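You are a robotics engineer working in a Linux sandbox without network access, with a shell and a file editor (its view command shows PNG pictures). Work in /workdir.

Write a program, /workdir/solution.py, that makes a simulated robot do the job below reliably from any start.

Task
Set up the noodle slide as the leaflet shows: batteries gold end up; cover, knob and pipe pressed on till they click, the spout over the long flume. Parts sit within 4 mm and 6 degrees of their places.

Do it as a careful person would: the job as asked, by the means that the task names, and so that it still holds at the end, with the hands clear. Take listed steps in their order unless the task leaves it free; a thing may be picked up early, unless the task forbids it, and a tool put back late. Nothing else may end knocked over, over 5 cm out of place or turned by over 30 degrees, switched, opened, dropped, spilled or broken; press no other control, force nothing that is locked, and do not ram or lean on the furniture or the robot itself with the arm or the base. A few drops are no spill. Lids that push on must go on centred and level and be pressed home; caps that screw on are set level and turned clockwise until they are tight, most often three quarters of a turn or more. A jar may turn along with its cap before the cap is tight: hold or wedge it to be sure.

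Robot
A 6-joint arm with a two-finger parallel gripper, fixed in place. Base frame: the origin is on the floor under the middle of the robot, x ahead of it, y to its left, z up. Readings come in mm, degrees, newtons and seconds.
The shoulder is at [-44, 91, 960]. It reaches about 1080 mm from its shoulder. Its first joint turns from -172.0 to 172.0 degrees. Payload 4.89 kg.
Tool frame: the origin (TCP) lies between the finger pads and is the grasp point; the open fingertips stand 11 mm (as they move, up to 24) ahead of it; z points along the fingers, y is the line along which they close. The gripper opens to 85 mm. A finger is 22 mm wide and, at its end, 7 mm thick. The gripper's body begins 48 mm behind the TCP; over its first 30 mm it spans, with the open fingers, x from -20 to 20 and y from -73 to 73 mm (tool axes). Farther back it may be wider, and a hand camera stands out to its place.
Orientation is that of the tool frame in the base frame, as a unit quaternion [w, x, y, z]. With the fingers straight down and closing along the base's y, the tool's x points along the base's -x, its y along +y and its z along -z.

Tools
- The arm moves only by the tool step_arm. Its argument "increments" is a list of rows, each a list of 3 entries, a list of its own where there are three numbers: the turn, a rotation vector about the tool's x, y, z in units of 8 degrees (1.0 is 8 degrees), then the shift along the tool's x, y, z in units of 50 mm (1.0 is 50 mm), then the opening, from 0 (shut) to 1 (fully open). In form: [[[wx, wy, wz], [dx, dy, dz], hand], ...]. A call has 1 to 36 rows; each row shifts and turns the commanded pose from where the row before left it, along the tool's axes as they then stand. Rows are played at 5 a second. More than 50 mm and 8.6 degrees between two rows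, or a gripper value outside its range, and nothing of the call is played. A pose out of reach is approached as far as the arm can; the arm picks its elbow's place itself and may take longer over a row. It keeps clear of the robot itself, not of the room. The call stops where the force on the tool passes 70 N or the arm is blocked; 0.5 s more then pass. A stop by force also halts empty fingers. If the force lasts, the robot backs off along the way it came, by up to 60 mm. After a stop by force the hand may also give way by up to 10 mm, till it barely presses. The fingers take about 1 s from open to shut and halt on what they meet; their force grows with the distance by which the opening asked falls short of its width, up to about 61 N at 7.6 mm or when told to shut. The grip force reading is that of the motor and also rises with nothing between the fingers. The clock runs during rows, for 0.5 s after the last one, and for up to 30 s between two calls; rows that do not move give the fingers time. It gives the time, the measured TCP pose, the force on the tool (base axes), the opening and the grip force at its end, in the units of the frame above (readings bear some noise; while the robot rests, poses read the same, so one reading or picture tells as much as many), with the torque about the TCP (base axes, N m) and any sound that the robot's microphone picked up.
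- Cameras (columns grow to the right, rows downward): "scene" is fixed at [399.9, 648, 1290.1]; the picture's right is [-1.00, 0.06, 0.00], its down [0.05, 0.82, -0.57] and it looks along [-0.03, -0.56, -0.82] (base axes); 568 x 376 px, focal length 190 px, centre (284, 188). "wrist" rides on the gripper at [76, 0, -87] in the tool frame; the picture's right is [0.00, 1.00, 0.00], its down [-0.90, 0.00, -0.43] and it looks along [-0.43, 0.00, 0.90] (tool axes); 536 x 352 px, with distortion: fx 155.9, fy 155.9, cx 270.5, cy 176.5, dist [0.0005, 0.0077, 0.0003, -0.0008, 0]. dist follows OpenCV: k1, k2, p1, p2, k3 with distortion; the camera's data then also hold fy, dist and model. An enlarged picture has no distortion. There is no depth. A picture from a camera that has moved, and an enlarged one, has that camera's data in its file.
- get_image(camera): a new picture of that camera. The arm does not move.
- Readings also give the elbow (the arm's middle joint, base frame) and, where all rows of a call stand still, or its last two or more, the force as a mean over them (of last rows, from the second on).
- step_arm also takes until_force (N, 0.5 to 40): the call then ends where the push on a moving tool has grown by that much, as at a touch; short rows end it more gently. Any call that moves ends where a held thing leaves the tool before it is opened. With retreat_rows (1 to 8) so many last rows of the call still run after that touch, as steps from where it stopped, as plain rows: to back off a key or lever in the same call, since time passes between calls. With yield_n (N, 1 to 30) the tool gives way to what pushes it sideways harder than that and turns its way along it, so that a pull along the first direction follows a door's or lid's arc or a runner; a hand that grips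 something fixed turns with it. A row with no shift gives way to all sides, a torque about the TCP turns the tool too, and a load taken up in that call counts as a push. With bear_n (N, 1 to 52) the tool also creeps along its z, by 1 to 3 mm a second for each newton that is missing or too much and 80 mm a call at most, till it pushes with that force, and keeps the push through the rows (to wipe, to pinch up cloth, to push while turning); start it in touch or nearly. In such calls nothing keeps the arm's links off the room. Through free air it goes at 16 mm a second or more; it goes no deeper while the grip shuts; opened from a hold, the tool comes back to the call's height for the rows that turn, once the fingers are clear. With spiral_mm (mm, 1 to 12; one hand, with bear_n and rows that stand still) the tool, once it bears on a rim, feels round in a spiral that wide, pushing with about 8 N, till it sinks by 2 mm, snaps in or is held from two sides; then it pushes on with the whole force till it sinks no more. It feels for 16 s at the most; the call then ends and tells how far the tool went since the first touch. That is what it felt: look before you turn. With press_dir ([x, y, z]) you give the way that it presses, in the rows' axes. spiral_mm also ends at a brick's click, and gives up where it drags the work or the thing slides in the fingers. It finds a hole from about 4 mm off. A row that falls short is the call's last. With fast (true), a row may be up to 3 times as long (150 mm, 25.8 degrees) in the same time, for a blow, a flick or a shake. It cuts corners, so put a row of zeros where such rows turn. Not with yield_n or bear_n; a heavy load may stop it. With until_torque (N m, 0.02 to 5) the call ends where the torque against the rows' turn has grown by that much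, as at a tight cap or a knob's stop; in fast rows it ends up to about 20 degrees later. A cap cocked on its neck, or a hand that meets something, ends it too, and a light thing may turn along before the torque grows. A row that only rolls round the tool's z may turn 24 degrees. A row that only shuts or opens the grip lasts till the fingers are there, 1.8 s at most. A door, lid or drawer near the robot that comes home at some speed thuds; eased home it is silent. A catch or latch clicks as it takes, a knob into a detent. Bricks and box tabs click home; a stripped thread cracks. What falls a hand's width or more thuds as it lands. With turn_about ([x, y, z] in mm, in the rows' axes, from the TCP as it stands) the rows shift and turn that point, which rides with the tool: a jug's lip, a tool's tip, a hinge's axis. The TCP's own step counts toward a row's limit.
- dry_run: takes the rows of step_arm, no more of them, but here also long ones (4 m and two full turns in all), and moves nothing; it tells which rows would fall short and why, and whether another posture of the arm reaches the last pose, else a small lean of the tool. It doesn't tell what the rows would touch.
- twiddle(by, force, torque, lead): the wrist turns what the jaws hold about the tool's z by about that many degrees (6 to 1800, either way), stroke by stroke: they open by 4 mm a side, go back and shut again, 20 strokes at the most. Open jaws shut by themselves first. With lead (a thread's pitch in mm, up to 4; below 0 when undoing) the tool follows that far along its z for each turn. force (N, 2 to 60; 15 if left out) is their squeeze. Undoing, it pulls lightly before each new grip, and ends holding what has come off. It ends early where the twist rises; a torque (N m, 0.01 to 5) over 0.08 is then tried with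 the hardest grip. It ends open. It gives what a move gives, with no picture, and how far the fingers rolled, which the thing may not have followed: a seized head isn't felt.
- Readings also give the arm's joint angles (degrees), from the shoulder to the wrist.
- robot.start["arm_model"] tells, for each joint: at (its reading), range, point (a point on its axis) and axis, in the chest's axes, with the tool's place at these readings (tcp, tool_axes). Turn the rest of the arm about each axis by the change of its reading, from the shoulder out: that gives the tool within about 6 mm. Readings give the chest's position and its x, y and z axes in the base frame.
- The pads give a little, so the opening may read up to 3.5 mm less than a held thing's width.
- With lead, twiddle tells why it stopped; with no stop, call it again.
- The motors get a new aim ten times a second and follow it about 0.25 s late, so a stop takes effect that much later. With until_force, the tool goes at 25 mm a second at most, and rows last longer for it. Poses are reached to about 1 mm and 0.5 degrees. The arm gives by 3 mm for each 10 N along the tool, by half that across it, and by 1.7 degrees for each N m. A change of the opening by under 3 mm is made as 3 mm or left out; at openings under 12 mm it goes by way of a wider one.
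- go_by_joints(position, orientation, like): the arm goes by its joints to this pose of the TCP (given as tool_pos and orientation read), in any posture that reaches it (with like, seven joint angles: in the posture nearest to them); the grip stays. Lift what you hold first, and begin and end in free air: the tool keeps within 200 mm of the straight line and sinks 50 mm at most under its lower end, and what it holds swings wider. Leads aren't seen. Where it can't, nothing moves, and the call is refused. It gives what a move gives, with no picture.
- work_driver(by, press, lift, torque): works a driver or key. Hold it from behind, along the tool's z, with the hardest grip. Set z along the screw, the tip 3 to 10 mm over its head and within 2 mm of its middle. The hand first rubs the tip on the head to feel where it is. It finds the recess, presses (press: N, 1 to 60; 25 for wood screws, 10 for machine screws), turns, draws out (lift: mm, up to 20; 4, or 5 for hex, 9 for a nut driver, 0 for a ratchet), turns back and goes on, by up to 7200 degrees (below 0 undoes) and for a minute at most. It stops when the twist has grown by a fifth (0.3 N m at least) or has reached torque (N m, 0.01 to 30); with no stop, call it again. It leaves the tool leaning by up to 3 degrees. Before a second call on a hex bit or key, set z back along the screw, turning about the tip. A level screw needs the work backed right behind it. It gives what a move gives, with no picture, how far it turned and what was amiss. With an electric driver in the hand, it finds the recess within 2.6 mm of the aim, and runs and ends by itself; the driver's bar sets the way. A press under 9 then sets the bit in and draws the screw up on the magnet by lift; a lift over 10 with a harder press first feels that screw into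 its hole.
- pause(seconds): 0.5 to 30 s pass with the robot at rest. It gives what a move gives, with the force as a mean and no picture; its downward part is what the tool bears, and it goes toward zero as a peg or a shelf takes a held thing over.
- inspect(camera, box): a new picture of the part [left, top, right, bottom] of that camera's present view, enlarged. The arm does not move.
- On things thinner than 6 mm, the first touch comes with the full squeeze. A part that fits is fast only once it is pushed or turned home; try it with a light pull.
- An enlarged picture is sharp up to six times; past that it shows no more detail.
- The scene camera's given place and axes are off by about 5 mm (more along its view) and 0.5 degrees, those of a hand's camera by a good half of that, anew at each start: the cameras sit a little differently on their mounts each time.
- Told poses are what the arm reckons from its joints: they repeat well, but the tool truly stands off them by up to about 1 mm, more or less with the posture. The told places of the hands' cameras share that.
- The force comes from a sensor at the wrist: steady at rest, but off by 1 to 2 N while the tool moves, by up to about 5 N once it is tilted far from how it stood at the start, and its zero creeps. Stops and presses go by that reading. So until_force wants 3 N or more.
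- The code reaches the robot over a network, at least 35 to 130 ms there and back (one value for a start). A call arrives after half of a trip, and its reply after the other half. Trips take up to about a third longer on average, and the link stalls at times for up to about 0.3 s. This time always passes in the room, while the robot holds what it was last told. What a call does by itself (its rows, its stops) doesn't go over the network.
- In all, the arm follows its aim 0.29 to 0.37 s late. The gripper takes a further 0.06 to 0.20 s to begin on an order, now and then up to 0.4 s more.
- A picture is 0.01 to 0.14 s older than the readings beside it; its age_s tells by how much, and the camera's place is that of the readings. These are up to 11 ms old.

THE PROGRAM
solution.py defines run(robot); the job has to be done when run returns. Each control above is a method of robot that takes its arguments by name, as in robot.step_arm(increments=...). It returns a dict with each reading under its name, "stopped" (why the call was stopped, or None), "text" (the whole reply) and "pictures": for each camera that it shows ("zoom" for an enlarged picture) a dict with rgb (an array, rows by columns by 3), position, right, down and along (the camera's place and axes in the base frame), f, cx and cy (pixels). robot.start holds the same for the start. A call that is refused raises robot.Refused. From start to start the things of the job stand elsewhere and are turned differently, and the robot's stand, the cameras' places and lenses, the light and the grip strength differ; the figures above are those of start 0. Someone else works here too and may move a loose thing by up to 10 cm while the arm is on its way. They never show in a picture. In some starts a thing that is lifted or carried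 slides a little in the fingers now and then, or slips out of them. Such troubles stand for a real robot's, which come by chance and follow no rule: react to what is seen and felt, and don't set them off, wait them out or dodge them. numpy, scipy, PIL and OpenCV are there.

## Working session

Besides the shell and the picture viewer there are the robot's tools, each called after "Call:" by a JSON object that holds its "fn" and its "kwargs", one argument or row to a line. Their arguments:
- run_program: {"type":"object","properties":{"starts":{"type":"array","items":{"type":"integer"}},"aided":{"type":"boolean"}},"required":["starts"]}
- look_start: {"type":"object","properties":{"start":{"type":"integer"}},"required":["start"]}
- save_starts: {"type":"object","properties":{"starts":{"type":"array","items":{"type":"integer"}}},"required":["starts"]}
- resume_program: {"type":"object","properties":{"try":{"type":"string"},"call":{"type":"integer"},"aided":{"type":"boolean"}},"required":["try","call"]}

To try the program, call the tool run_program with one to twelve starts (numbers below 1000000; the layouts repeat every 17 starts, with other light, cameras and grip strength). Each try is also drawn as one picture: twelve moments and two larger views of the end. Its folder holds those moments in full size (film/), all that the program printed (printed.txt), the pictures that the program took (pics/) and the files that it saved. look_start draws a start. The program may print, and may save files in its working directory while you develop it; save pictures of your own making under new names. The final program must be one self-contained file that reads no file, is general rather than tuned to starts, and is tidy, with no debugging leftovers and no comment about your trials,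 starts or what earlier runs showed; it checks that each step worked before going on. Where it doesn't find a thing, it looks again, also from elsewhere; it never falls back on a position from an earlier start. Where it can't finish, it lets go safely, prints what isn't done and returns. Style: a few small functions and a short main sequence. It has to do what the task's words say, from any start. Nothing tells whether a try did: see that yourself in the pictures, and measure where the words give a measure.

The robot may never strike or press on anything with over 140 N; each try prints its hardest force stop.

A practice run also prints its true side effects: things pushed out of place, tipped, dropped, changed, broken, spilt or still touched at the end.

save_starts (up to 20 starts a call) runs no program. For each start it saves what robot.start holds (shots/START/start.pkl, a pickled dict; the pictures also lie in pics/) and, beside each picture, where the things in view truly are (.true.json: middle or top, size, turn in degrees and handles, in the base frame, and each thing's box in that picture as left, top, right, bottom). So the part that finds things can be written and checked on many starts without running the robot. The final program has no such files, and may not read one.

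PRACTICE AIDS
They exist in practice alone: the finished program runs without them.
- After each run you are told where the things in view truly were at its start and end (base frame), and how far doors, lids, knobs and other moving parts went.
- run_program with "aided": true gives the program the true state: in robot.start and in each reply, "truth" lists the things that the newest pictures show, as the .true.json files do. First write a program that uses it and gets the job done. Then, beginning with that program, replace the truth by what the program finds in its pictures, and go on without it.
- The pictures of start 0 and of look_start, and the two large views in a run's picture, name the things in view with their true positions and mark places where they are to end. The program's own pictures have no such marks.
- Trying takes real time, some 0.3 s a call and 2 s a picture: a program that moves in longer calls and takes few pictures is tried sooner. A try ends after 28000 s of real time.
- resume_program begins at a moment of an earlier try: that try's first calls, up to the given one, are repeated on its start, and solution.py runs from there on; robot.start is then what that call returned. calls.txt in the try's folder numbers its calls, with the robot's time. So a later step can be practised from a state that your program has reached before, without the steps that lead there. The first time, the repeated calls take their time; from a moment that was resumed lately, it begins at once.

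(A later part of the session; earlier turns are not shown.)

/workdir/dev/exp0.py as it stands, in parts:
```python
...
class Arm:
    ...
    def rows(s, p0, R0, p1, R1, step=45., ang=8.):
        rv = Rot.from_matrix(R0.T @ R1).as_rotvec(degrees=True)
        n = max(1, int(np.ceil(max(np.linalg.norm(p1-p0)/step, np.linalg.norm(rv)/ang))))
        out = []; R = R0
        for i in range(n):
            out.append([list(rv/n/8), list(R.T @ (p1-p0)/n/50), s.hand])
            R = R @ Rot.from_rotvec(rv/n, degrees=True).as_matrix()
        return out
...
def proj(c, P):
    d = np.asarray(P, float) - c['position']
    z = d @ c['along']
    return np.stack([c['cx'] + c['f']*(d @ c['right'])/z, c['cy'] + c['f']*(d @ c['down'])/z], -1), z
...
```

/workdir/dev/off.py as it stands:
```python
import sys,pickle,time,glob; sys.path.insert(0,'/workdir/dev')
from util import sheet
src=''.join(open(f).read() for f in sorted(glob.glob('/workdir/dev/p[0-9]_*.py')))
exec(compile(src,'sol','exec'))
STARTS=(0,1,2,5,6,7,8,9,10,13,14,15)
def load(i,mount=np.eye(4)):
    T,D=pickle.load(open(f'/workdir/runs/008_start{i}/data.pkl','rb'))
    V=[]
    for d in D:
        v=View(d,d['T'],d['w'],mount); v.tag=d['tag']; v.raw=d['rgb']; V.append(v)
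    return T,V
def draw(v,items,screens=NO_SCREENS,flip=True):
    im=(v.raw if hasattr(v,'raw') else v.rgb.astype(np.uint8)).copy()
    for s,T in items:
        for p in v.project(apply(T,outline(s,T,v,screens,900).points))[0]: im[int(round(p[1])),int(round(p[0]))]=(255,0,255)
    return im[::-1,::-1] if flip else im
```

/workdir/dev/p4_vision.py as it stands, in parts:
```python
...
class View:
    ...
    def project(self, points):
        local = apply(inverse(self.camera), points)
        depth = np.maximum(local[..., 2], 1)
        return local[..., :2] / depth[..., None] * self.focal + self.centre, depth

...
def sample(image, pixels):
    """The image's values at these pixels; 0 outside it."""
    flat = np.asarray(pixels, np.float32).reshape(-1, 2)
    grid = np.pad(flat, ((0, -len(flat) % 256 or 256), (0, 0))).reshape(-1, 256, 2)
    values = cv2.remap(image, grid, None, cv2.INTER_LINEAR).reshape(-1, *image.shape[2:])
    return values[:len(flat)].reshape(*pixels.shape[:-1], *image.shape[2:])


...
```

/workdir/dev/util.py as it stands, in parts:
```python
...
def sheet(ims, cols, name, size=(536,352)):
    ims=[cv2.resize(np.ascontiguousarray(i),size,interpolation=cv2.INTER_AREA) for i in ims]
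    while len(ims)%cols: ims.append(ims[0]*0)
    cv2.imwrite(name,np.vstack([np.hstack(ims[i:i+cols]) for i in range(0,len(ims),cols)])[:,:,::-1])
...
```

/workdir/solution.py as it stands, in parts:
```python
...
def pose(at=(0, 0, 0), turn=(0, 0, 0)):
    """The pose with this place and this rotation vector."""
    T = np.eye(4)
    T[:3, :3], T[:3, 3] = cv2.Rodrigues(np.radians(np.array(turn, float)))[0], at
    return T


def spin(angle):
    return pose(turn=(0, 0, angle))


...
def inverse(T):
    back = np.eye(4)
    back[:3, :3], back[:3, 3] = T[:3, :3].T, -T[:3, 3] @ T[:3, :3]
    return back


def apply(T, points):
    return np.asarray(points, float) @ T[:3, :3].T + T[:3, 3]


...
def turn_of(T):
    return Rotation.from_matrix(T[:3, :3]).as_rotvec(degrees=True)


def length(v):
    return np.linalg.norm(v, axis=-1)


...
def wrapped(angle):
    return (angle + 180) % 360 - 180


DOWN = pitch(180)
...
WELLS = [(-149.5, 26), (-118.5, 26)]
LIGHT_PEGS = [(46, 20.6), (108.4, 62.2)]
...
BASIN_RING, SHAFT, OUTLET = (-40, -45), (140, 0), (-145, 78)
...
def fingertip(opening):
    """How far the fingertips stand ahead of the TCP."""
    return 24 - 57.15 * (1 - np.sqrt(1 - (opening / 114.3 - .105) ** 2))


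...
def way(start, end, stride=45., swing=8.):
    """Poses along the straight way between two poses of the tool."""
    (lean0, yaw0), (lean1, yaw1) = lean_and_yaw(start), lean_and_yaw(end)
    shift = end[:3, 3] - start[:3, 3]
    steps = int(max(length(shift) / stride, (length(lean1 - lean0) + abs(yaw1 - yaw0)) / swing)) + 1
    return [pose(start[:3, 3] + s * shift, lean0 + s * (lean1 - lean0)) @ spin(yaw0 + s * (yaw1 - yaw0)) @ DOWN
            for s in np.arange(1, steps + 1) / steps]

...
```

View /workdir/v.png

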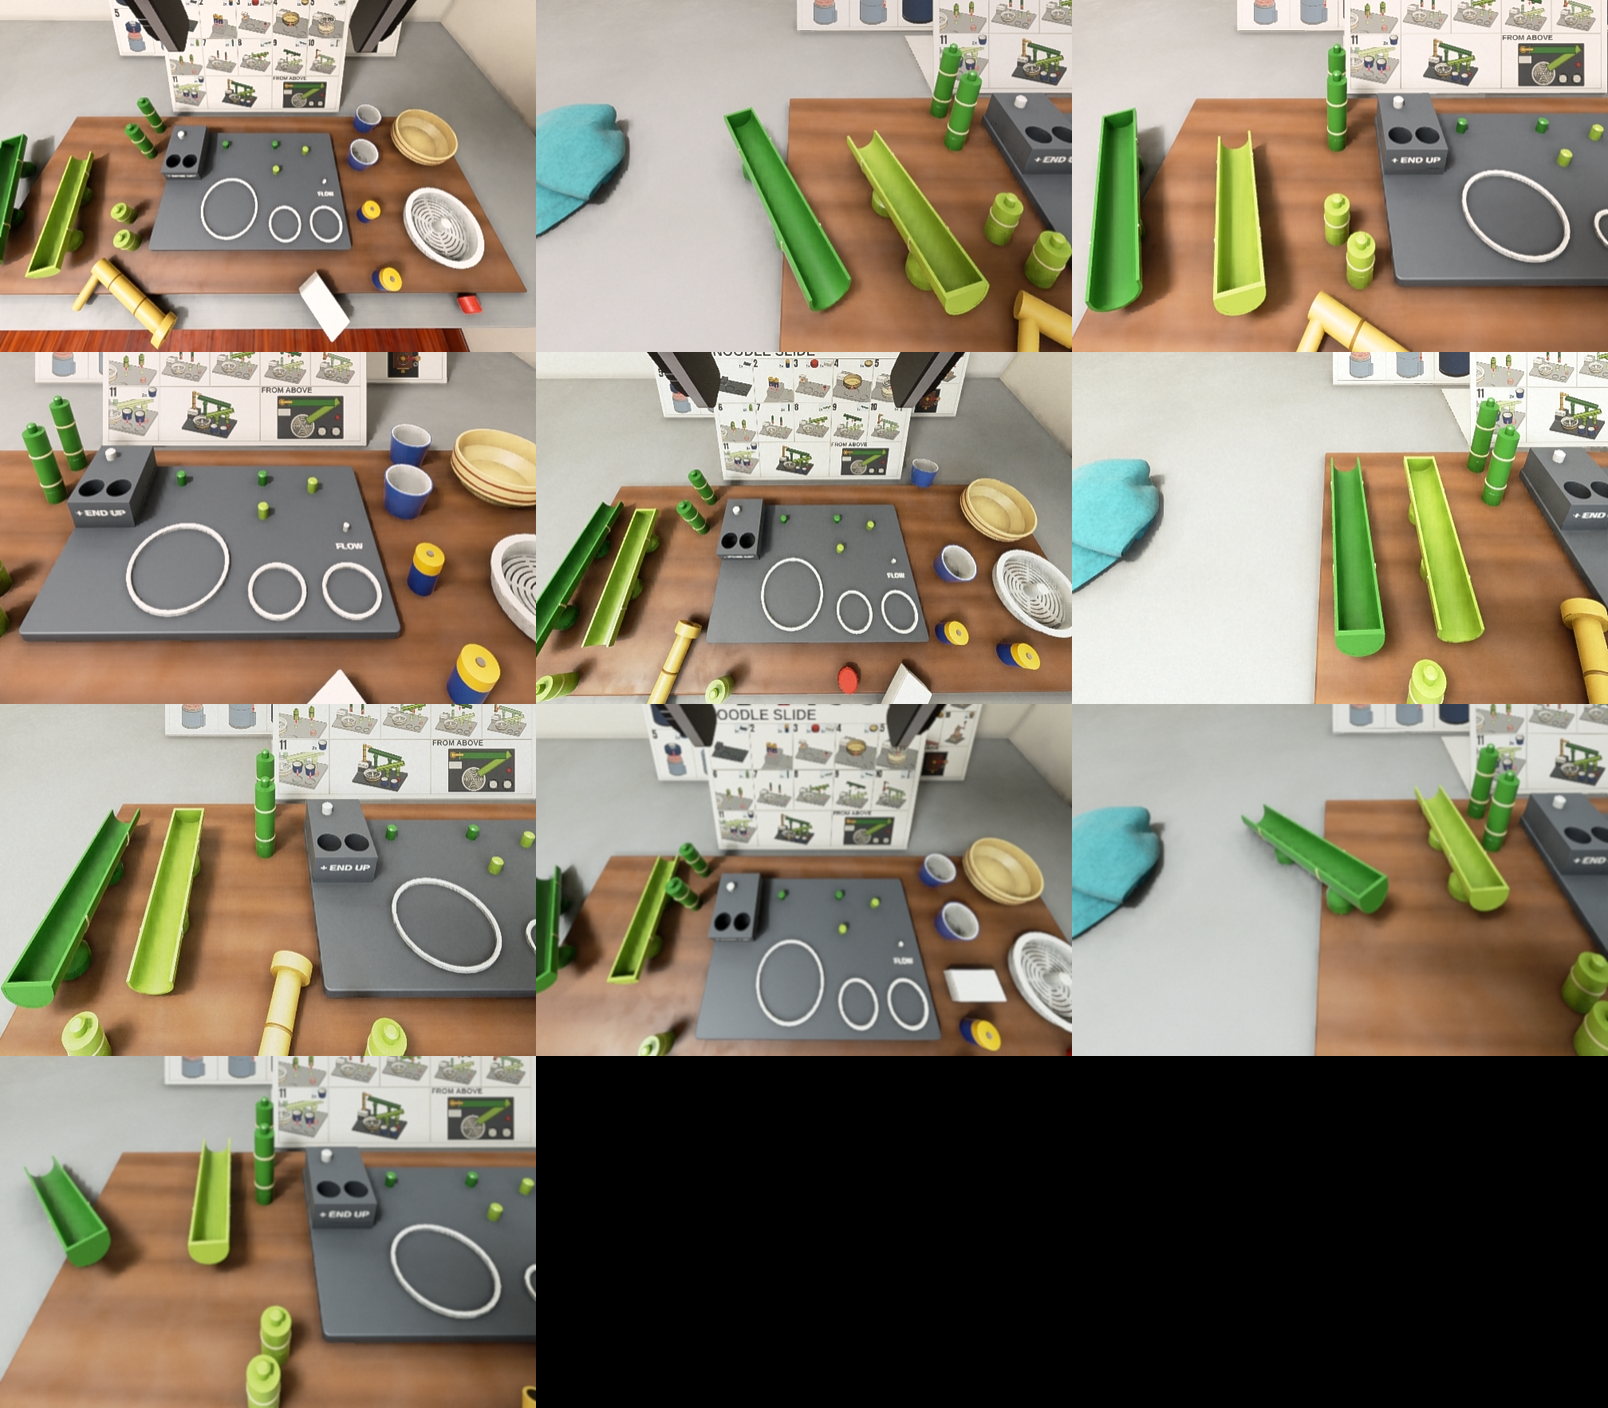

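```bash
cd /workdir; grep -A17 "== 11 " layouts.txt; cat > dev/exp1.py <<'E'

class A:
    def __init__(s,r): s.r=r; s.hand=85; s.take(r.start)
    def take(s,rep):
        q=rep['orientation']; s.T=np.eye(4); s.T[:3,:3]=Rotation.from_quat([*q[1:],q[0]]).as_matrix(); s.T[:3,3]=rep['tool_pos']; s.rep=rep; return rep
    def move(s,T,stride=45,still=2,**kw):
        P=[s.T]+way(s.T,T,stride); rows=[]
        for a,b in zip(P,P[1:]):
            d=inverse(a)@b; rows.append([list(turn_of(d)/8),list(d[:3,3]/50),s.hand/85])
        rows+=[[[0,0,0],[0,0,0],s.hand/85]]*still
        for i in range(0,len(rows),36): s.take(s.r.step_arm(increments=rows[i:i+36],**kw))
        return s.rep
    def still(s,n=1,**kw): return s.take(s.r.step_arm(increments=[[[0,0,0],[0,0,0],s.hand/85]]*n,**kw))
    def grip(s,w): s.hand=w; return s.still()
SEEN=set()
def say(tag,rep):
    extra=[l for l in rep['text'].split('\n') if l.split(':')[0] not in ('t','tool_pos','orientation','force','torque','gripper_width','grip_force','joint angles','elbow','chest position','chest axes',"joints allow a turn about the tool's z of")]
    new={k:rep[k] for k in rep if k not in SEEN and k not in('truth','text','pictures')}; SEEN.update(rep)
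    print(tag,'t',rep['t'],rep['tool_pos'],'F',rep['force'],'w',rep['gripper_width'],rep['grip_force'],rep['stopped'] or '',extra or '',new or '')
def truth(a,name,near):
    T=a.r.get_image(camera='wrist')['truth']
    c=[t for t in T if t['name']==name]
    t=min(c,key=lambda t:np.linalg.norm(np.array(t['centre'][:2])-near[:2])) if c else None
    return t and (t['centre'],t['yaw'],t['tilt'],t['foot_top_z'])
H=980
def at(xy,z,yaw): return pose((*xy,z))@spin(yaw)@DOWN
def pick(a,xy,ztip,yaw,w,op=12):
    T=a.T.copy(); T[2,3]=max(H,T[2,3]); a.move(T); a.move(at(xy,H,yaw)); a.grip(w+op); z=ztip+fingertip(w)
    a.move(at(xy,z+30,yaw)); a.move(at(xy,z,yaw),10)
    say('grip',a.grip(0)); a.move(at(xy,H,yaw),25)
def put(a,name,xy,ztip,yaw,w,mode,off=(0,0),above=25,op=12,force=12):
    z=ztip+fingertip(w); p=np.add(xy,off)
    a.move(at(p,H,yaw)); a.move(at(p,z+above,yaw),25); a.move(at(p,z+above,yaw))
    print('==',name,mode,off,'expect',np.round(xy,1),round(z,1))
    say('touch',a.move(at(p,z-8,yaw),2,0,until_force=4))
    if mode=='spiral': say('spiral',a.still(3,bear_n=force,spiral_mm=4))
    if mode=='yield': say('yield',a.still(10,bear_n=force,yield_n=2))
    if mode=='bear':
        for f in (10,20,30,40,50): say('bear%d'%f,a.still(5,bear_n=f))
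    say('still',a.still(2))
    say('light',a.still(5,bear_n=2))
    say('open',a.grip(w+op)); a.move(at(a.T[:2,3],z+70,yaw),15); print('   ->',truth(a,name,np.array(xy)))
def run(robot):
    a=A(robot); TT=robot.start['truth']
    a.move(at((450,220),1200,0)); TT=TT+robot.get_image(camera='wrist')['truth']
    def of(n):
        out=[]
        for t in TT:
            if t['name']==n and not any(length(np.subtract(t['centre'],o['centre']))<5 for o in out): out.append(t)
        return out
    b=of('noodle slide base')[0]; B=pose((*b['centre'][:2],742))@spin(b['yaw'])
    def P(xy): return apply(B,(*xy,0))[:2]
    for t,wl,mode in zip(of('pump battery'),WELLS,('spiral','yield')):
        pick(a,t['centre'][:2],742+36,90,26); put(a,t['name'],P(wl),742+26+36,90,26,mode,(1.5,1),above=40)
    t=of('flow knob')[0]; pick(a,t['centre'][:2],742+4,90,26); put(a,t['name'],P(SHAFT),742+16+4,90,26,'bear')
    t=of('battery cover')[0]; y=wrapped(t['yaw']*2)/2; pick(a,t['centre'][:2],742+6,y,36); put(a,t['name'],P((-134,26)),742+56+6,90,36,'bear',above=35)
    for t,wl,mode in zip(of('short pillar'),LIGHT_PEGS,('spiral','yield')):
        pick(a,t['centre'][:2],742+28,90,24); put(a,t['name'],P(wl),742+16+28,90,24,mode,(1.5,1))
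    t=of('spout pipe')[0]; c=apply(pose(t['centre'])@spin(t['yaw']),(-17.75,0,0)); y=wrapped(t['yaw']*2)/2
    pick(a,c[:2],742+120,y,22); put(a,t['name'],P(OUTLET),742+56+120,wrapped(y+b['yaw']-t['yaw']),22,'bear')
    a.move(at((450,220),1100,0))
E
cat dev/p1_*.py dev/p2_*.py dev/p3_*.py dev/exp1.py > solution.py
```

```text
== 11 [547.0, 120.5, 1054.5] scene [ 400.4  648.1 1296. ] [ 0.1339 -0.542  -0.8296] 190.3 (376, 568, 3) wrist f 155.9 (352, 536, 3) [-0.1, -0.0, 960.0] [60.0, 0.0, 0.0]
    battery cover [454.0, -27.0, 755.0] [66.0, 36.0, 26.0] -159.0 0 [742.0, 768.0] 
    dipping cup [545.0, -52.0, 765.0] [56.0, 56.0, 46.0] 53.0 0 [742.0, 788.0] 
    dipping cup [697.0, -22.0, 765.0] [56.0, 56.0, 46.0] -12.0 0 [742.0, 788.0] 
    flow knob [424.0, -144.0, 751.0] [26.0, 26.0, 18.0] -145.0 0 [742.0, 760.0] 
    long flume [585.0, 632.0, 772.0] [241.0, 38.0, 59.0] -164.0 0 [742.0, 801.0] 
    noodle basin [694.0, -157.0, 766.0] [120.0, 120.0, 48.0] -96.0 0 [742.0, 790.0] 
    noodle slide base [585.0, 200.0, 776.0] [340.0, 220.0, 68.0] -90.0 0 [742.0, 810.0] 
    noodle strainer [540.0, -168.0, 760.0] [122.0, 122.0, 36.0] -90.0 0 [742.0, 778.0] 
    pump battery [428.0, 150.0, 767.0] [26.0, 26.0, 50.0] -87.0 0 [742.0, 792.0] 
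    pump battery [435.0, -90.0, 767.0] [26.0, 26.0, 50.0] -112.0 0 [742.0, 792.0] 
    short flume [543.0, 527.0, 770.0] [200.0, 38.0, 57.0] -174.0 0 [742.0, 799.0] 
    short pillar [527.0, 422.0, 771.0] [24.0, 24.0, 59.0] -90.0 0 [742.0, 801.0] 
    short pillar [702.0, 551.0, 771.0] [24.0, 24.0, 59.0] -88.0 0 [742.0, 801.0] 
    spout pipe [460.0, 440.0, 817.0] [71.0, 36.0, 150.0] 90.0 0 [742.0, 892.0] 
    tall pillar [651.0, 422.0, 800.0] [24.0, 24.0, 116.0] -90.0 0 [742.0, 858.0] 
    tall pillar [713.0, 422.0, 800.0] [24.0, 24.0, 116.0] -90.0 0 [742.0, 858.0] 
== 12 [542.9, -205.9, 1045.7] scene [ 221.6  498.4 1290.3] [ 0.4582 -0.4629 -0.7587] 198.0 (376, 568, 3) wrist f 155.9 (352, 536, 3) [0.2, -0.1, 960.0] [60.0, 0.0, 0.0]
```

Call:
{"fn": "run_program", "kwargs": {
  "starts": [11],
  "aided": true
}}

```text
start 11: the program ran to its end; ended at 248 s after 134 calls; force stops 0; side effects: none; picture: runs/009_start11/film.png
truly, at the start (base frame, mm): noodle slide base middle [585.0, 200.0, 776.0], turned -90.0 degrees; pump battery middle [435.0, -90.0, 767.0], turned -112.0 degrees; dipping cup middle [697.0, -22.0, 765.0], turned -12.0 degrees; tall pillar middle [713.0, 422.0, 800.0], turned -90.0 degrees; short pillar middle [702.0, 551.0, 771.0], turned -88.0 degrees; pump battery middle [428.0, 150.0, 767.0], turned -87.0 degrees; dipping cup middle [545.0, -52.0, 765.0], turned 53.0 degrees; tall pillar middle [651.0, 422.0, 800.0], turned -90.0 degrees; short pillar middle [527.0, 422.0, 771.0], turned -90.0 degrees; noodle basin middle [694.0, -157.0, 766.0], turned -96.0 degrees; noodle strainer middle [540.0, -168.0, 760.0], turned -90.0 degrees; short flume middle [543.0, 527.0, 770.0], turned -174.0 degrees; long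 flume middle [585.0, 632.0, 772.0], turned -164.0 degrees; battery cover middle [454.0, -27.0, 755.0], turned -159.0 degrees; flow knob middle [424.0, -144.0, 751.0], turned -145.0 degrees; spout pipe middle [460.0, 440.0, 817.0], turned 90.0 degrees
truly, at the end (base frame, mm): noodle slide base middle [585.0, 201.0, 776.0], turned -90.0 degrees; pump battery middle [612.0, 350.0, 793.0], turned -110.0 degrees; dipping cup middle [697.0, -22.0, 765.0], turned -12.0 degrees; tall pillar middle [713.0, 422.0, 800.0], turned -90.0 degrees; short pillar middle [606.0, 155.0, 787.0], turned -88.0 degrees; dipping cup middle [545.0, -52.0, 765.0], turned 53.0 degrees; tall pillar middle [651.0, 422.0, 800.0], turned -90.0 degrees; short pillar middle [647.0, 92.0, 787.0], turned -90.0 degrees; noodle basin middle [694.0, -157.0, 766.0], turned -96.0 degrees; noodle strainer middle [540.0, -168.0, 760.0], turned -90.0 degrees; short flume middle [543.0, 527.0, 770.0], turned -174.0 degrees; long flume middle [585.0, 632.0, 772.0], turned -164.0 degrees; battery cover middle [617.0, 318.0, 811.0], turned -172.0 degrees; flow knob middle [585.0, 61.0, 767.0], turned -150.0 degrees; spout pipe middle [663.0, 328.0, 873.0], turned -93.0 degrees; pastry board middle [585.0, 200.0, 736.0], turned -90.0 degrees
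1) expect [647.2  91.6] 809.7
touch t 195.4 [648.8, 92.1, 826.3] F [-0.6, -0.8, 0.5] w 24.1 53.6 stopped in row 7: the force on the tool changed by as much as was asked; the commanded pose now lies on the row's line, as far along as the tool got ["stopped in row 7: the force on the tool changed by as much as was asked; the commanded pose now lies on the row's line, as far along as the tool got"] 
yield t 198.0 [648.4, 92.1, 825.9] F [-1.7, -2.5, 11.1] w 24.1 53.8  ['mean force: [-2.01, -1.44, 11.1]'] 
still t 199.1 [647.9, 92.1, 825.6] F [-1.7, -2.4, 10.4] w 24.1 53.2  ['mean force: [-1.69, -2.53, 10.93]'] 
light t 200.8 [647.8, 91.9, 825.5] F [-1.2, -1.2, 3.3] w 24.1 53.9  ['mean force: [-1.39, -1.3, 3.86]'] 
open t 202.0 [647.6, 92.6, 825.3] F [-0.9, -0.6, 0.7] w 36.4 0.0  ['mean force: [-0.85, -0.91, 1.39]'] 
   -> ([647.0, 92.0, 787.0], -90.0, 0, [758.0, 817.0])
grip t 217.6 [460.4, 422.7, 885.7] F [-1.1, -0.2, 0.2] w 22.1 53.0  ['mean force: [-0.91, 0.03, 0.52]'] 
== spout pipe bear (0, 0) expect [663. 345.] 941.8
touch t 230.4 [663.2, 344.3, 950.7] F [-0.8, -0.5, 1.4] w 22.1 53.8 stopped in row 11: the force on the tool changed by as much as was asked; the commanded pose now lies on the row's line, as far along as the tool got ["stopped in row 11: the force on the tool changed by as much as was asked; the commanded pose now lies on the row's line, as far along as the tool got"] {'stopped in row 11': "the force on the tool changed by as much as was asked; the commanded pose now lies on the row's line, as far along as the tool got"}
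bear10 t 232.1 [663.0, 344.6, 943.1] F [-0.4, -0.8, 1.5] w 22.1 53.4  ['mean force: [-0.79, -1.14, 2.82]'] 
bear20 t 233.7 [663.3, 344.3, 942.8] F [-2.8, -2.2, 20.7] w 22.1 53.2  ['mean force: [-2.07, -2.46, 16.58]'] 
bear30 t 235.4 [663.7, 344.4, 942.5] F [-3.6, -2.4, 28.9] w 22.1 53.4  ['mean force: [-3.16, -2.53, 27.68]'] 
bear40 t 237.1 [663.3, 344.0, 941.6] F [-7.1, -5.7, 40.7] w 22.1 53.1  ['mean force: [-5.66, -4.52, 37.42]', 'heard: snap'] 
bear50 t 238.7 [663.5, 344.4, 938.8] F [-8.0, -3.6, 47.3] w 22.1 53.4  ['mean force: [-7.7, -5.41, 45.77]'] 
still t 239.8 [663.5, 344.4, 938.8] F [-7.6, -3.5, 47.2] w 22.1 53.7  ['mean force: [-7.91, -3.8, 47.22]'] 
light t 241.4 [663.4, 344.5, 938.8] F [-0.9, -0.5, 3.1] w 22.1 53.6  ['mean force: [-1.91, -1.7, 12.75]'] 
open t 242.5 [663.2, 344.6, 938.4] F [-0.7, 0.3, 0.5] w 34.3 0.0  ['mean force: [-0.53, -0.07, 1.04]'] 
   -> ([663.0, 328.0, 873.0], -93.0, 0, [798.0, 948.0])
```

```bash
cd /workdir; cat runs/009_start11/printed.txt | sed 's/stopped in row [0-9]*: the force on the tool changed by as much as was asked; the commanded pose now lies on the row.s line, as far along as the tool got/STOP/g' | cut -c1-330 | head -62
```

```text
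grip t 13.5 [434.6, -90.4, 802.0] F [-1.4, -0.5, 0.1] w 25.8 53.8  ['mean force: [-1.21, -0.43, 0.26]'] {'stopped': None, 't': 13.5, 'tool_pos': [434.6, -90.4, 802.0], 'orientation': [-0.002, 0.708, -0.706, -0.002], 'force': [-1.4, -0.5, 0.1], 'mean force': [-1.21, -0.43, 0.26], 'torque': [0.09, -0.12, 0.0], 'gripper_width': 25.
== pump battery spiral (1.5, 1) expect [611.  349.5] 827.6
touch t 24.8 [612.8, 350.6, 858.0] F [-1.8, 0.2, 0.6] w 25.8 53.4 STOP ["STOP"] {'stopped in row 8': "the force on the tool changed by as much as was asked; the commanded pose now lies on the row's line, as far along as the tool got"}
spiral t 34.3 [610.2, 348.6, 827.7] F [0.0, 0.4, 0.4] w 25.8 53.6 stopped in row 3: it sank and bears again, or is held from two sides; the commanded pose is now the measured one ['mean force: [-1.6, -0.56, 6.68]', 'the tool went since the first touch: [-2.4, -2.1, -30.2]', 'stopped in row 3: it sank and bears again, or is held 
still t 35.3 [610.2, 348.6, 827.7] F [-0.3, 0.7, 0.0] w 25.8 53.4  ['mean force: [-0.49, 0.56, 0.37]'] 
light t 37.0 [610.2, 348.6, 827.6] F [-0.7, 0.4, 2.8] w 25.8 53.4  ['mean force: [-0.69, 0.52, 1.52]'] 
open t 38.2 [610.2, 348.5, 826.8] F [-1.7, -0.1, -0.2] w 38.4 0.1  ['mean force: [-1.2, 0.24, 0.74]'] 
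   -> ([610.0, 350.0, 793.0], -110.0, 0, [768.0, 818.0])
grip t 49.9 [428.2, 149.9, 802.0] F [-0.1, 0.1, 0.8] w 25.8 53.9  ['mean force: [-0.28, 0.26, 0.46]'] 
== pump battery yield (1.5, 1) expect [611.  318.5] 827.6
touch t 60.2 [612.9, 320.2, 857.8] F [-0.9, 0.2, -0.2] w 25.8 54.1 STOP ["STOP"] 
yield t 62.9 [612.5, 320.2, 857.7] F [-1.5, -0.3, 10.4] w 25.8 54.0  ['mean force: [-2.48, -0.34, 10.21]'] 
still t 64.0 [612.5, 320.2, 857.7] F [-1.7, 0.3, 10.2] w 25.8 53.1  ['mean force: [-1.62, 0.04, 10.28]'] 
light t 65.6 [612.3, 320.0, 857.7] F [1.2, 0.8, 2.9] w 25.8 53.8  ['mean force: [0.71, 0.62, 3.65]'] 
open t 66.7 [612.1, 319.8, 856.7] F [-1.1, 0.7, -0.2] w 38.4 0.0  ['mean force: [-0.55, 0.79, 0.46]'] 
   -> ([609.0, 312.0, 816.0], -93.0, 20, [788.0, 845.0])
grip t 79.6 [424.5, -144.3, 769.6] F [-0.9, -0.4, 1.2] w 25.5 53.9  ['mean force: [-0.96, -0.11, 0.93]'] 
== flow knob bear (0, 0) expect [585.  60.] 785.6
touch t 91.9 [585.0, 59.6, 786.8] F [-0.6, -0.3, 1.0] w 25.5 54.0 STOP ["STOP"] {'stopped in row 15': "the force on the tool changed by as much as was asked; the commanded pose now lies on the row's line, as far along as the tool got"}
bear10 t 93.5 [585.2, 59.4, 786.6] F [-3.0, -0.2, 10.7] w 25.5 53.5  ['mean force: [-2.79, -0.31, 9.27]'] 
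bear20 t 95.2 [585.2, 59.4, 786.4] F [-5.4, 0.3, 18.7] w 25.5 53.7  ['mean force: [-5.08, 0.06, 17.93]'] 
bear30 t 96.8 [584.9, 59.5, 785.7] F [-7.3, 0.7, 28.9] w 25.5 53.7  ['mean force: [-7.44, 0.53, 27.3]', 'heard: snap'] {'heard': 'snap'}
bear40 t 98.5 [584.9, 59.3, 782.1] F [-11.1, 0.7, 34.8] w 25.5 53.6  ['mean force: [-10.26, 0.65, 34.51]'] 
bear50 t 100.2 [585.1, 59.3, 781.6] F [-10.4, 1.7, 50.9] w 25.5 54.1  ['mean force: [-12.31, 1.08, 47.57]'] 
still t 101.2 [585.2, 59.3, 781.6] F [-10.9, 2.4, 51.1] w 25.5 54.5  ['mean force: [-12.39, 1.45, 50.04]'] 
light t 102.9 [584.5, 59.7, 781.9] F [-2.6, -0.5, 2.9] w 25.5 53.8  ['mean force: [-4.86, 0.02, 11.46]'] 
open t 104.2 [585.4, 60.1, 780.6] F [-0.5, -0.4, 1.0] w 38.1 0.0  ['mean force: [-1.33, -0.38, 1.35]'] 
   -> ([585.0, 60.0, 767.0], -150.0, 0, [758.0, 776.0])
grip t 117.0 [454.1, -27.2, 771.1] F [-0.5, -0.4, 0.6] w 36.0 54.1  ['mean force: [-0.97, -0.37, 0.51]'] 
== battery cover bear (0, 0) expect [611. 334.] 826.7
touch t 127.3 [610.6, 334.0, 864.9] F [-1.8, -0.5, 3.2] w 36.0 54.2 STOP ["STOP"] 
bear10 t 129.0 [610.9, 334.1, 865.0] F [-2.6, -2.5, 10.2] w 36.0 53.7  ['mean force: [-2.4, -2.45, 8.93]'] 
bear20 t 130.6 [611.2, 334.2, 864.3] F [-4.0, -1.9, 21.0] w 36.0 54.0  ['mean force: [-3.86, -2.7, 17.99]'] 
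bear30 t 132.3 [609.9, 335.3, 860.1] F [-6.5, 1.0, 24.2] w 36.0 53.9  ['mean force: [-5.48, -0.54, 24.92]'] 
bear40 t 133.9 [610.4, 335.6, 852.7] F [-7.7, -2.0, 37.4] w 36.0 54.0  ['mean force: [-8.19, 0.09, 32.27]'] 
bear50 t 135.6 [611.6, 335.8, 852.1] F [-7.3, -0.1, 47.6] w 36.0 53.9  ['mean force: [-8.67, -1.25, 47.14]'] 
still t 136.7 [612.1, 335.9, 852.0] F [-5.8, 0.7, 47.0] w 36.0 53.7  ['mean force: [-6.49, 0.26, 47.5]'] 
light t 138.4 [610.5, 335.0, 852.2] F [0.0, 2.9, 3.8] w 36.0 53.8  ['mean force: [-0.55, 2.26, 12.62]'] 
open t 139.6 [610.5, 335.0, 852.1] F [-0.7, 0.4, 0.9] w 47.6 0.1  ['mean force: [-0.49, 0.96, 1.41]'] 
   -> ([610.0, 335.0, 839.0], -90.0, 18, [816.0, 862.0])
grip t 151.3 [701.6, 550.7, 794.0] F [-0.9, 0.0, 0.0] w 24.1 53.2  ['mean force: [-1.23, 0.09, 0.12]'] 
== short pillar spiral (1.5, 1) expect [605.6 154. ] 809.7
touch t 162.4 [607.3, 154.7, 826.5] F [-1.3, -0.5, -0.7] w 24.1 53.4 STOP ["STOP"] {'stopped in row 7': "the force on the tool changed by as much as was asked; the commanded pose now lies on the row's line, as far along as the tool got"}
spiral t 168.4 [605.4, 153.9, 809.9] F [-0.9, 0.1, 1.5] w 24.1 53.5 stopped in row 3: it sank and bears again, or is held from two sides; the commanded pose is now the measured one ['mean force: [-1.91, -0.52, 7.62]', 'the tool went since the first touch: [-2.1, -0.8, -16.6]', 'stopped in row 3: it sank and bears again, or is he
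still t 169.5 [605.5, 153.8, 809.9] F [-0.7, -0.1, 0.3] w 24.1 53.9  ['mean force: [-0.66, -0.05, 0.31]'] 
light t 171.2 [605.5, 153.8, 809.9] F [-1.2, -0.5, 3.2] w 24.1 53.4  ['mean force: [-1.13, -0.25, 2.2]'] 
open t 172.2 [605.7, 154.0, 809.0] F [-0.9, -0.9, 0.6] w 36.4 0.0  ['mean force: [-0.74, -0.56, 0.88]'] 
   -> ([605.0, 154.0, 787.0], -88.0, 0, [758.0, 817.0])
grip t 184.5 [527.0, 422.4, 794.0] F [-0.5, -0.7, 1.0] w 24.1 53.7  ['mean force: [-0.34, -0.57, 0.97]'] 
== short pillar yield (1.5, 1) expect [647.2  91.6] 809.7
touch t 195.4 [648.8, 92.1, 826.3] F [-0.6, -0.8, 0.5] w 24.1 53.6 STOP ["STOP"] 
yield t 198.0 [648.4, 92.1, 825.9] F [-1.7, -2.5, 11.1] w 24.1 53.8  ['mean force: [-2.01, -1.44, 11.1]'] 
still t 199.1 [647.9, 92.1, 825.6] F [-1.7, -2.4, 10.4] w 24.1 53.2  ['mean force: [-1.69, -2.53, 10.93]'] 
light t 200.8 [647.8, 91.9, 825.5] F [-1.2, -1.2, 3.3] w 24.1 53.9  ['mean force: [-1.39, -1.3, 3.86]'] 
open t 202.0 [647.6, 92.6, 825.3] F [-0.9, -0.6, 0.7] w 36.4 0.0  ['mean force: [-0.85, -0.91, 1.39]'] 
   -> ([647.0, 92.0, 787.0], -90.0, 0, [758.0, 817.0])
grip t 217.6 [460.4, 422.7, 885.7] F [-1.1, -0.2, 0.2] w 22.1 53.0  ['mean force: [-0.91, 0.03, 0.52]'] 
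== spout pipe bear (0, 0) expect [663. 345.] 941.8
touch t 230.4 [663.2, 344.3, 950.7] F [-0.8, -0.5, 1.4] w 22.1 53.8 STOP ["STOP"] {'stopped in row 11': "the force on the tool changed by as much as was asked; the commanded pose now lies on the row's line, as far along as the tool got"}
bear10 t 232.1 [663.0, 344.6, 943.1] F [-0.4, -0.8, 1.5] w 22.1 53.4  ['mean force: [-0.79, -1.14, 2.82]'] 
bear20 t 233.7 [663.3, 344.3, 942.8] F [-2.8, -2.2, 20.7] w 22.1 53.2  ['mean force: [-2.07, -2.46, 16.58]'] 
bear30 t 235.4 [663.7, 344.4, 942.5] F [-3.6, -2.4, 28.9] w 22.1 53.4  ['mean force: [-3.16, -2.53, 27.68]'] 
```

```bash
cd /workdir
cd dev; cat > t_board.py <<'E'
from off import *
CAL=pickle.load(open('cal.pkl','rb'))
ims=[]
for i in (5,13):
    B,M=CAL[i]; T,V=load(i,M); print([t for t in T if t['name'] not in('pump battery','dipping cup','tall pillar','short pillar') and 'flume' not in t['name'] and 'noodle' not in t['name']])
    c=B[:3,3].copy(); c[2]=742
    xs=np.arange(450,-300,-1.); ys=np.arange(800,-800,-1.)
    P=c+np.stack(np.meshgrid(xs,ys,[0.],indexing='ij'),-1)[:,:,0]
    best=np.zeros(P.shape[:2]); im=np.zeros(P.shape,np.float32)
    for v in V:
        px,d=v.project(P); w=sample(v.free,px)*(v.camera[2,3]-742)/length(P-v.camera[:3,3])*(d>5)
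        s=sample(v.rgb,px); m=(w>best)&(sample(v.free,px)>.99); im[m]=s[m]; best[m]=w[m]
    im=im.astype(np.uint8)
    for x in range(400,-300,-100): cv2.line(im,(0,450-x),(1600,450-x),(255,0,255)); cv2.putText(im,str(x),(0,448-x),0,.5,(255,0,0))
    for y in range(700,-800,-100): cv2.line(im,(800-y,0),(800-y,750),(255,0,255)); cv2.putText(im,str(y),(802-y,12),0,.5,(255,0,0))
    ims.append(im)
cv2.imwrite('../v.png',np.vstack(ims)[:,:,::-1])
E
python3 t_board.py
```

```text
[{'name': 'battery cover', 'centre': [458.0, 137.0, 752.0], 'size': [66.0, 36.0, 26.0], 'yaw': 39.0, 'tilt': 17, 'foot_top_z': [729.0, 775.0]}, {'name': 'flow knob', 'centre': [456.0, -87.0, 743.0], 'size': [26.0, 26.0, 18.0], 'yaw': -83.0, 'tilt': 84, 'foot_top_z': [725.0, 761.0]}, {'name': 'spout pipe', 'centre': [452.0, 435.0, 749.0], 'size': [71.0, 36.0, 150.0], 'yaw': 148.0, 'tilt': 86, 'foot_top_z': [718.0, 779.0]}]
[{'name': 'battery cover', 'centre': [635.0, -94.0, 755.0], 'size': [66.0, 36.0, 26.0], 'yaw': -90.0, 'tilt': 0, 'foot_top_z': [742.0, 768.0]}, {'name': 'flow knob', 'centre': [550.0, -186.0, 751.0], 'size': [26.0, 26.0, 18.0], 'yaw': 173.0, 'tilt': 0, 'foot_top_z': [742.0, 760.0]}, {'name': 'spout pipe', 'centre': [541.0, 442.0, 752.0], 'size': [71.0, 36.0, 150.0], 'yaw': 75.0, 'tilt': 90, 'foot_top_z': [731.0, 772.0]}]
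```

View /workdir/v.png

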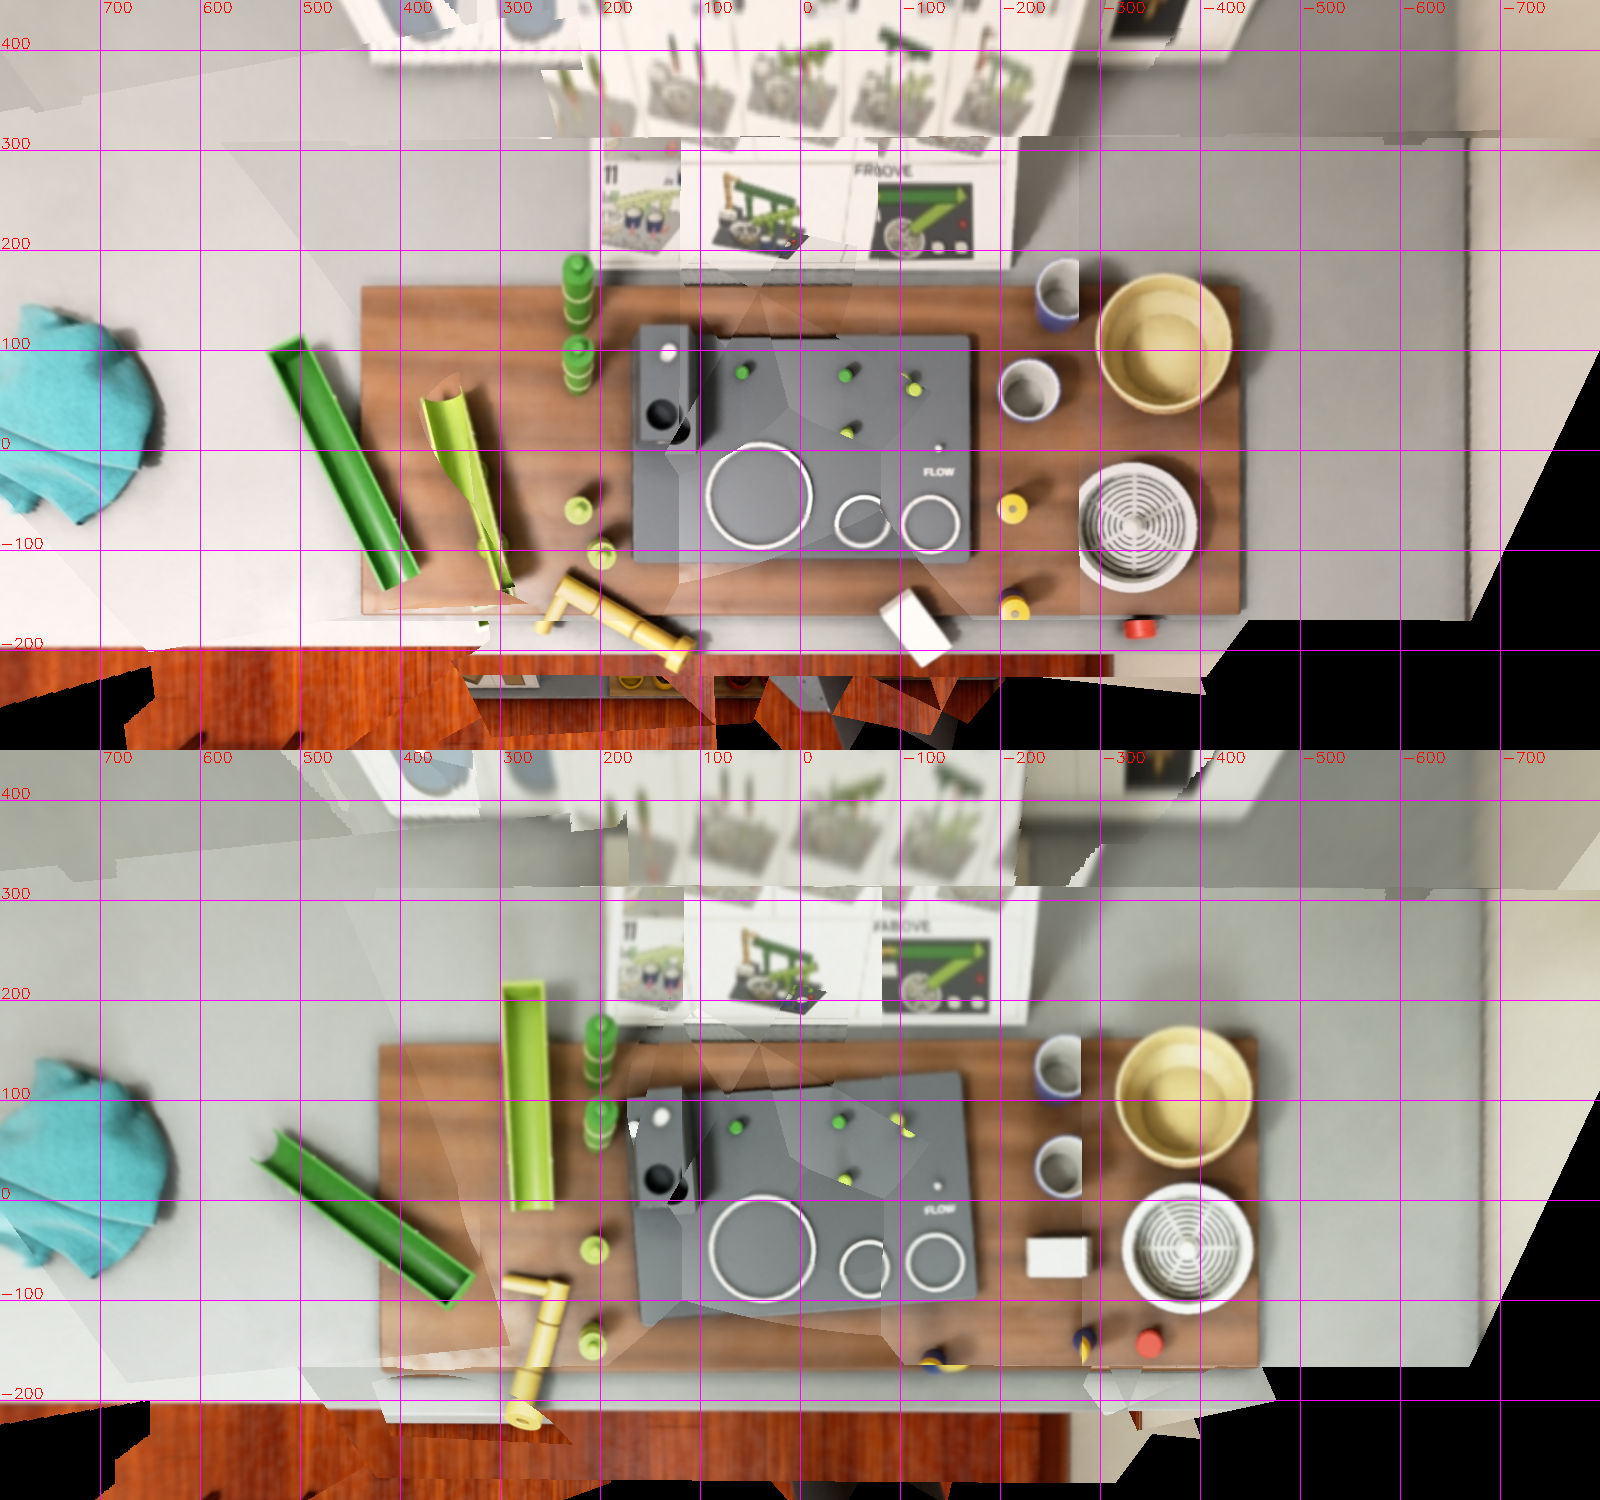

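```bash
cd /workdir/dev; cat > t_leaf.py <<'E'
from off import *
CAL=pickle.load(open('cal.pkl','rb'))
for i in (5,):
    B,M=CAL[i]; T,V=load(i,M); c=B[:3,3].copy(); c[2]=742
    res=[]
    for x0 in range(172,196,3):
      for a in range(10,55,2):
        u,w=np.meshgrid(np.arange(-190,190,2.),np.arange(10,130,2.))
        P=c+np.stack([x0+w*np.sin(np.radians(a)),u,w*np.cos(np.radians(a))],-1)
        I=np.array([sample(v.rgb.mean(2),v.project(P)[0]) for v in V]); F=np.array([sample(v.free,v.project(P)[0])>.99 for v in V])
        m=(I*F).sum(0)/F.sum(0); res.append((np.abs((I-m)*F).sum()/F.sum(),x0,a))
    res.sort(); print(res[:3]); _,x0,a=res[0]
    u,w=np.meshgrid(np.arange(300,-300,-1.),np.arange(400,-30,-1.))
    P=c+np.stack([x0+w*np.sin(np.radians(a)),u,w*np.cos(np.radians(a))],-1)
    s=pickle.load(open('../shots/5/start.pkl','rb'))['pictures']['scene']
    from util import proj
    sheet([sample(V[0].rgb,V[0].project(P)[0]).astype(np.uint8),sample(s['rgb'],proj(s,P)[0])],2,'../v2.png',(600,430))
pal=np.array([(90,90,90),(255,255,255),(255,0,0),(255,200,0),(200,170,120),(170,230,40),(0,140,0),(0,0,255),(120,60,20)],np.float32)
ims=[]
for i in STARTS:
    T,V=load(i); v=V[0]; c=v.colours.copy(); c[0]*=1-c[1]; c[4]*=1-c[3]
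    ims.append(np.einsum('chw,ck->hwk',c,pal).clip(0,255).astype(np.uint8)[::-1,::-1])
sheet(ims,3,'../v.png')
E
python3 t_leaf.py
```

```text
[(np.float64(10.633547820489657), 187, 30), (np.float64(10.943223909466177), 184, 32), (np.float64(11.013828102906821), 187, 28)]
```

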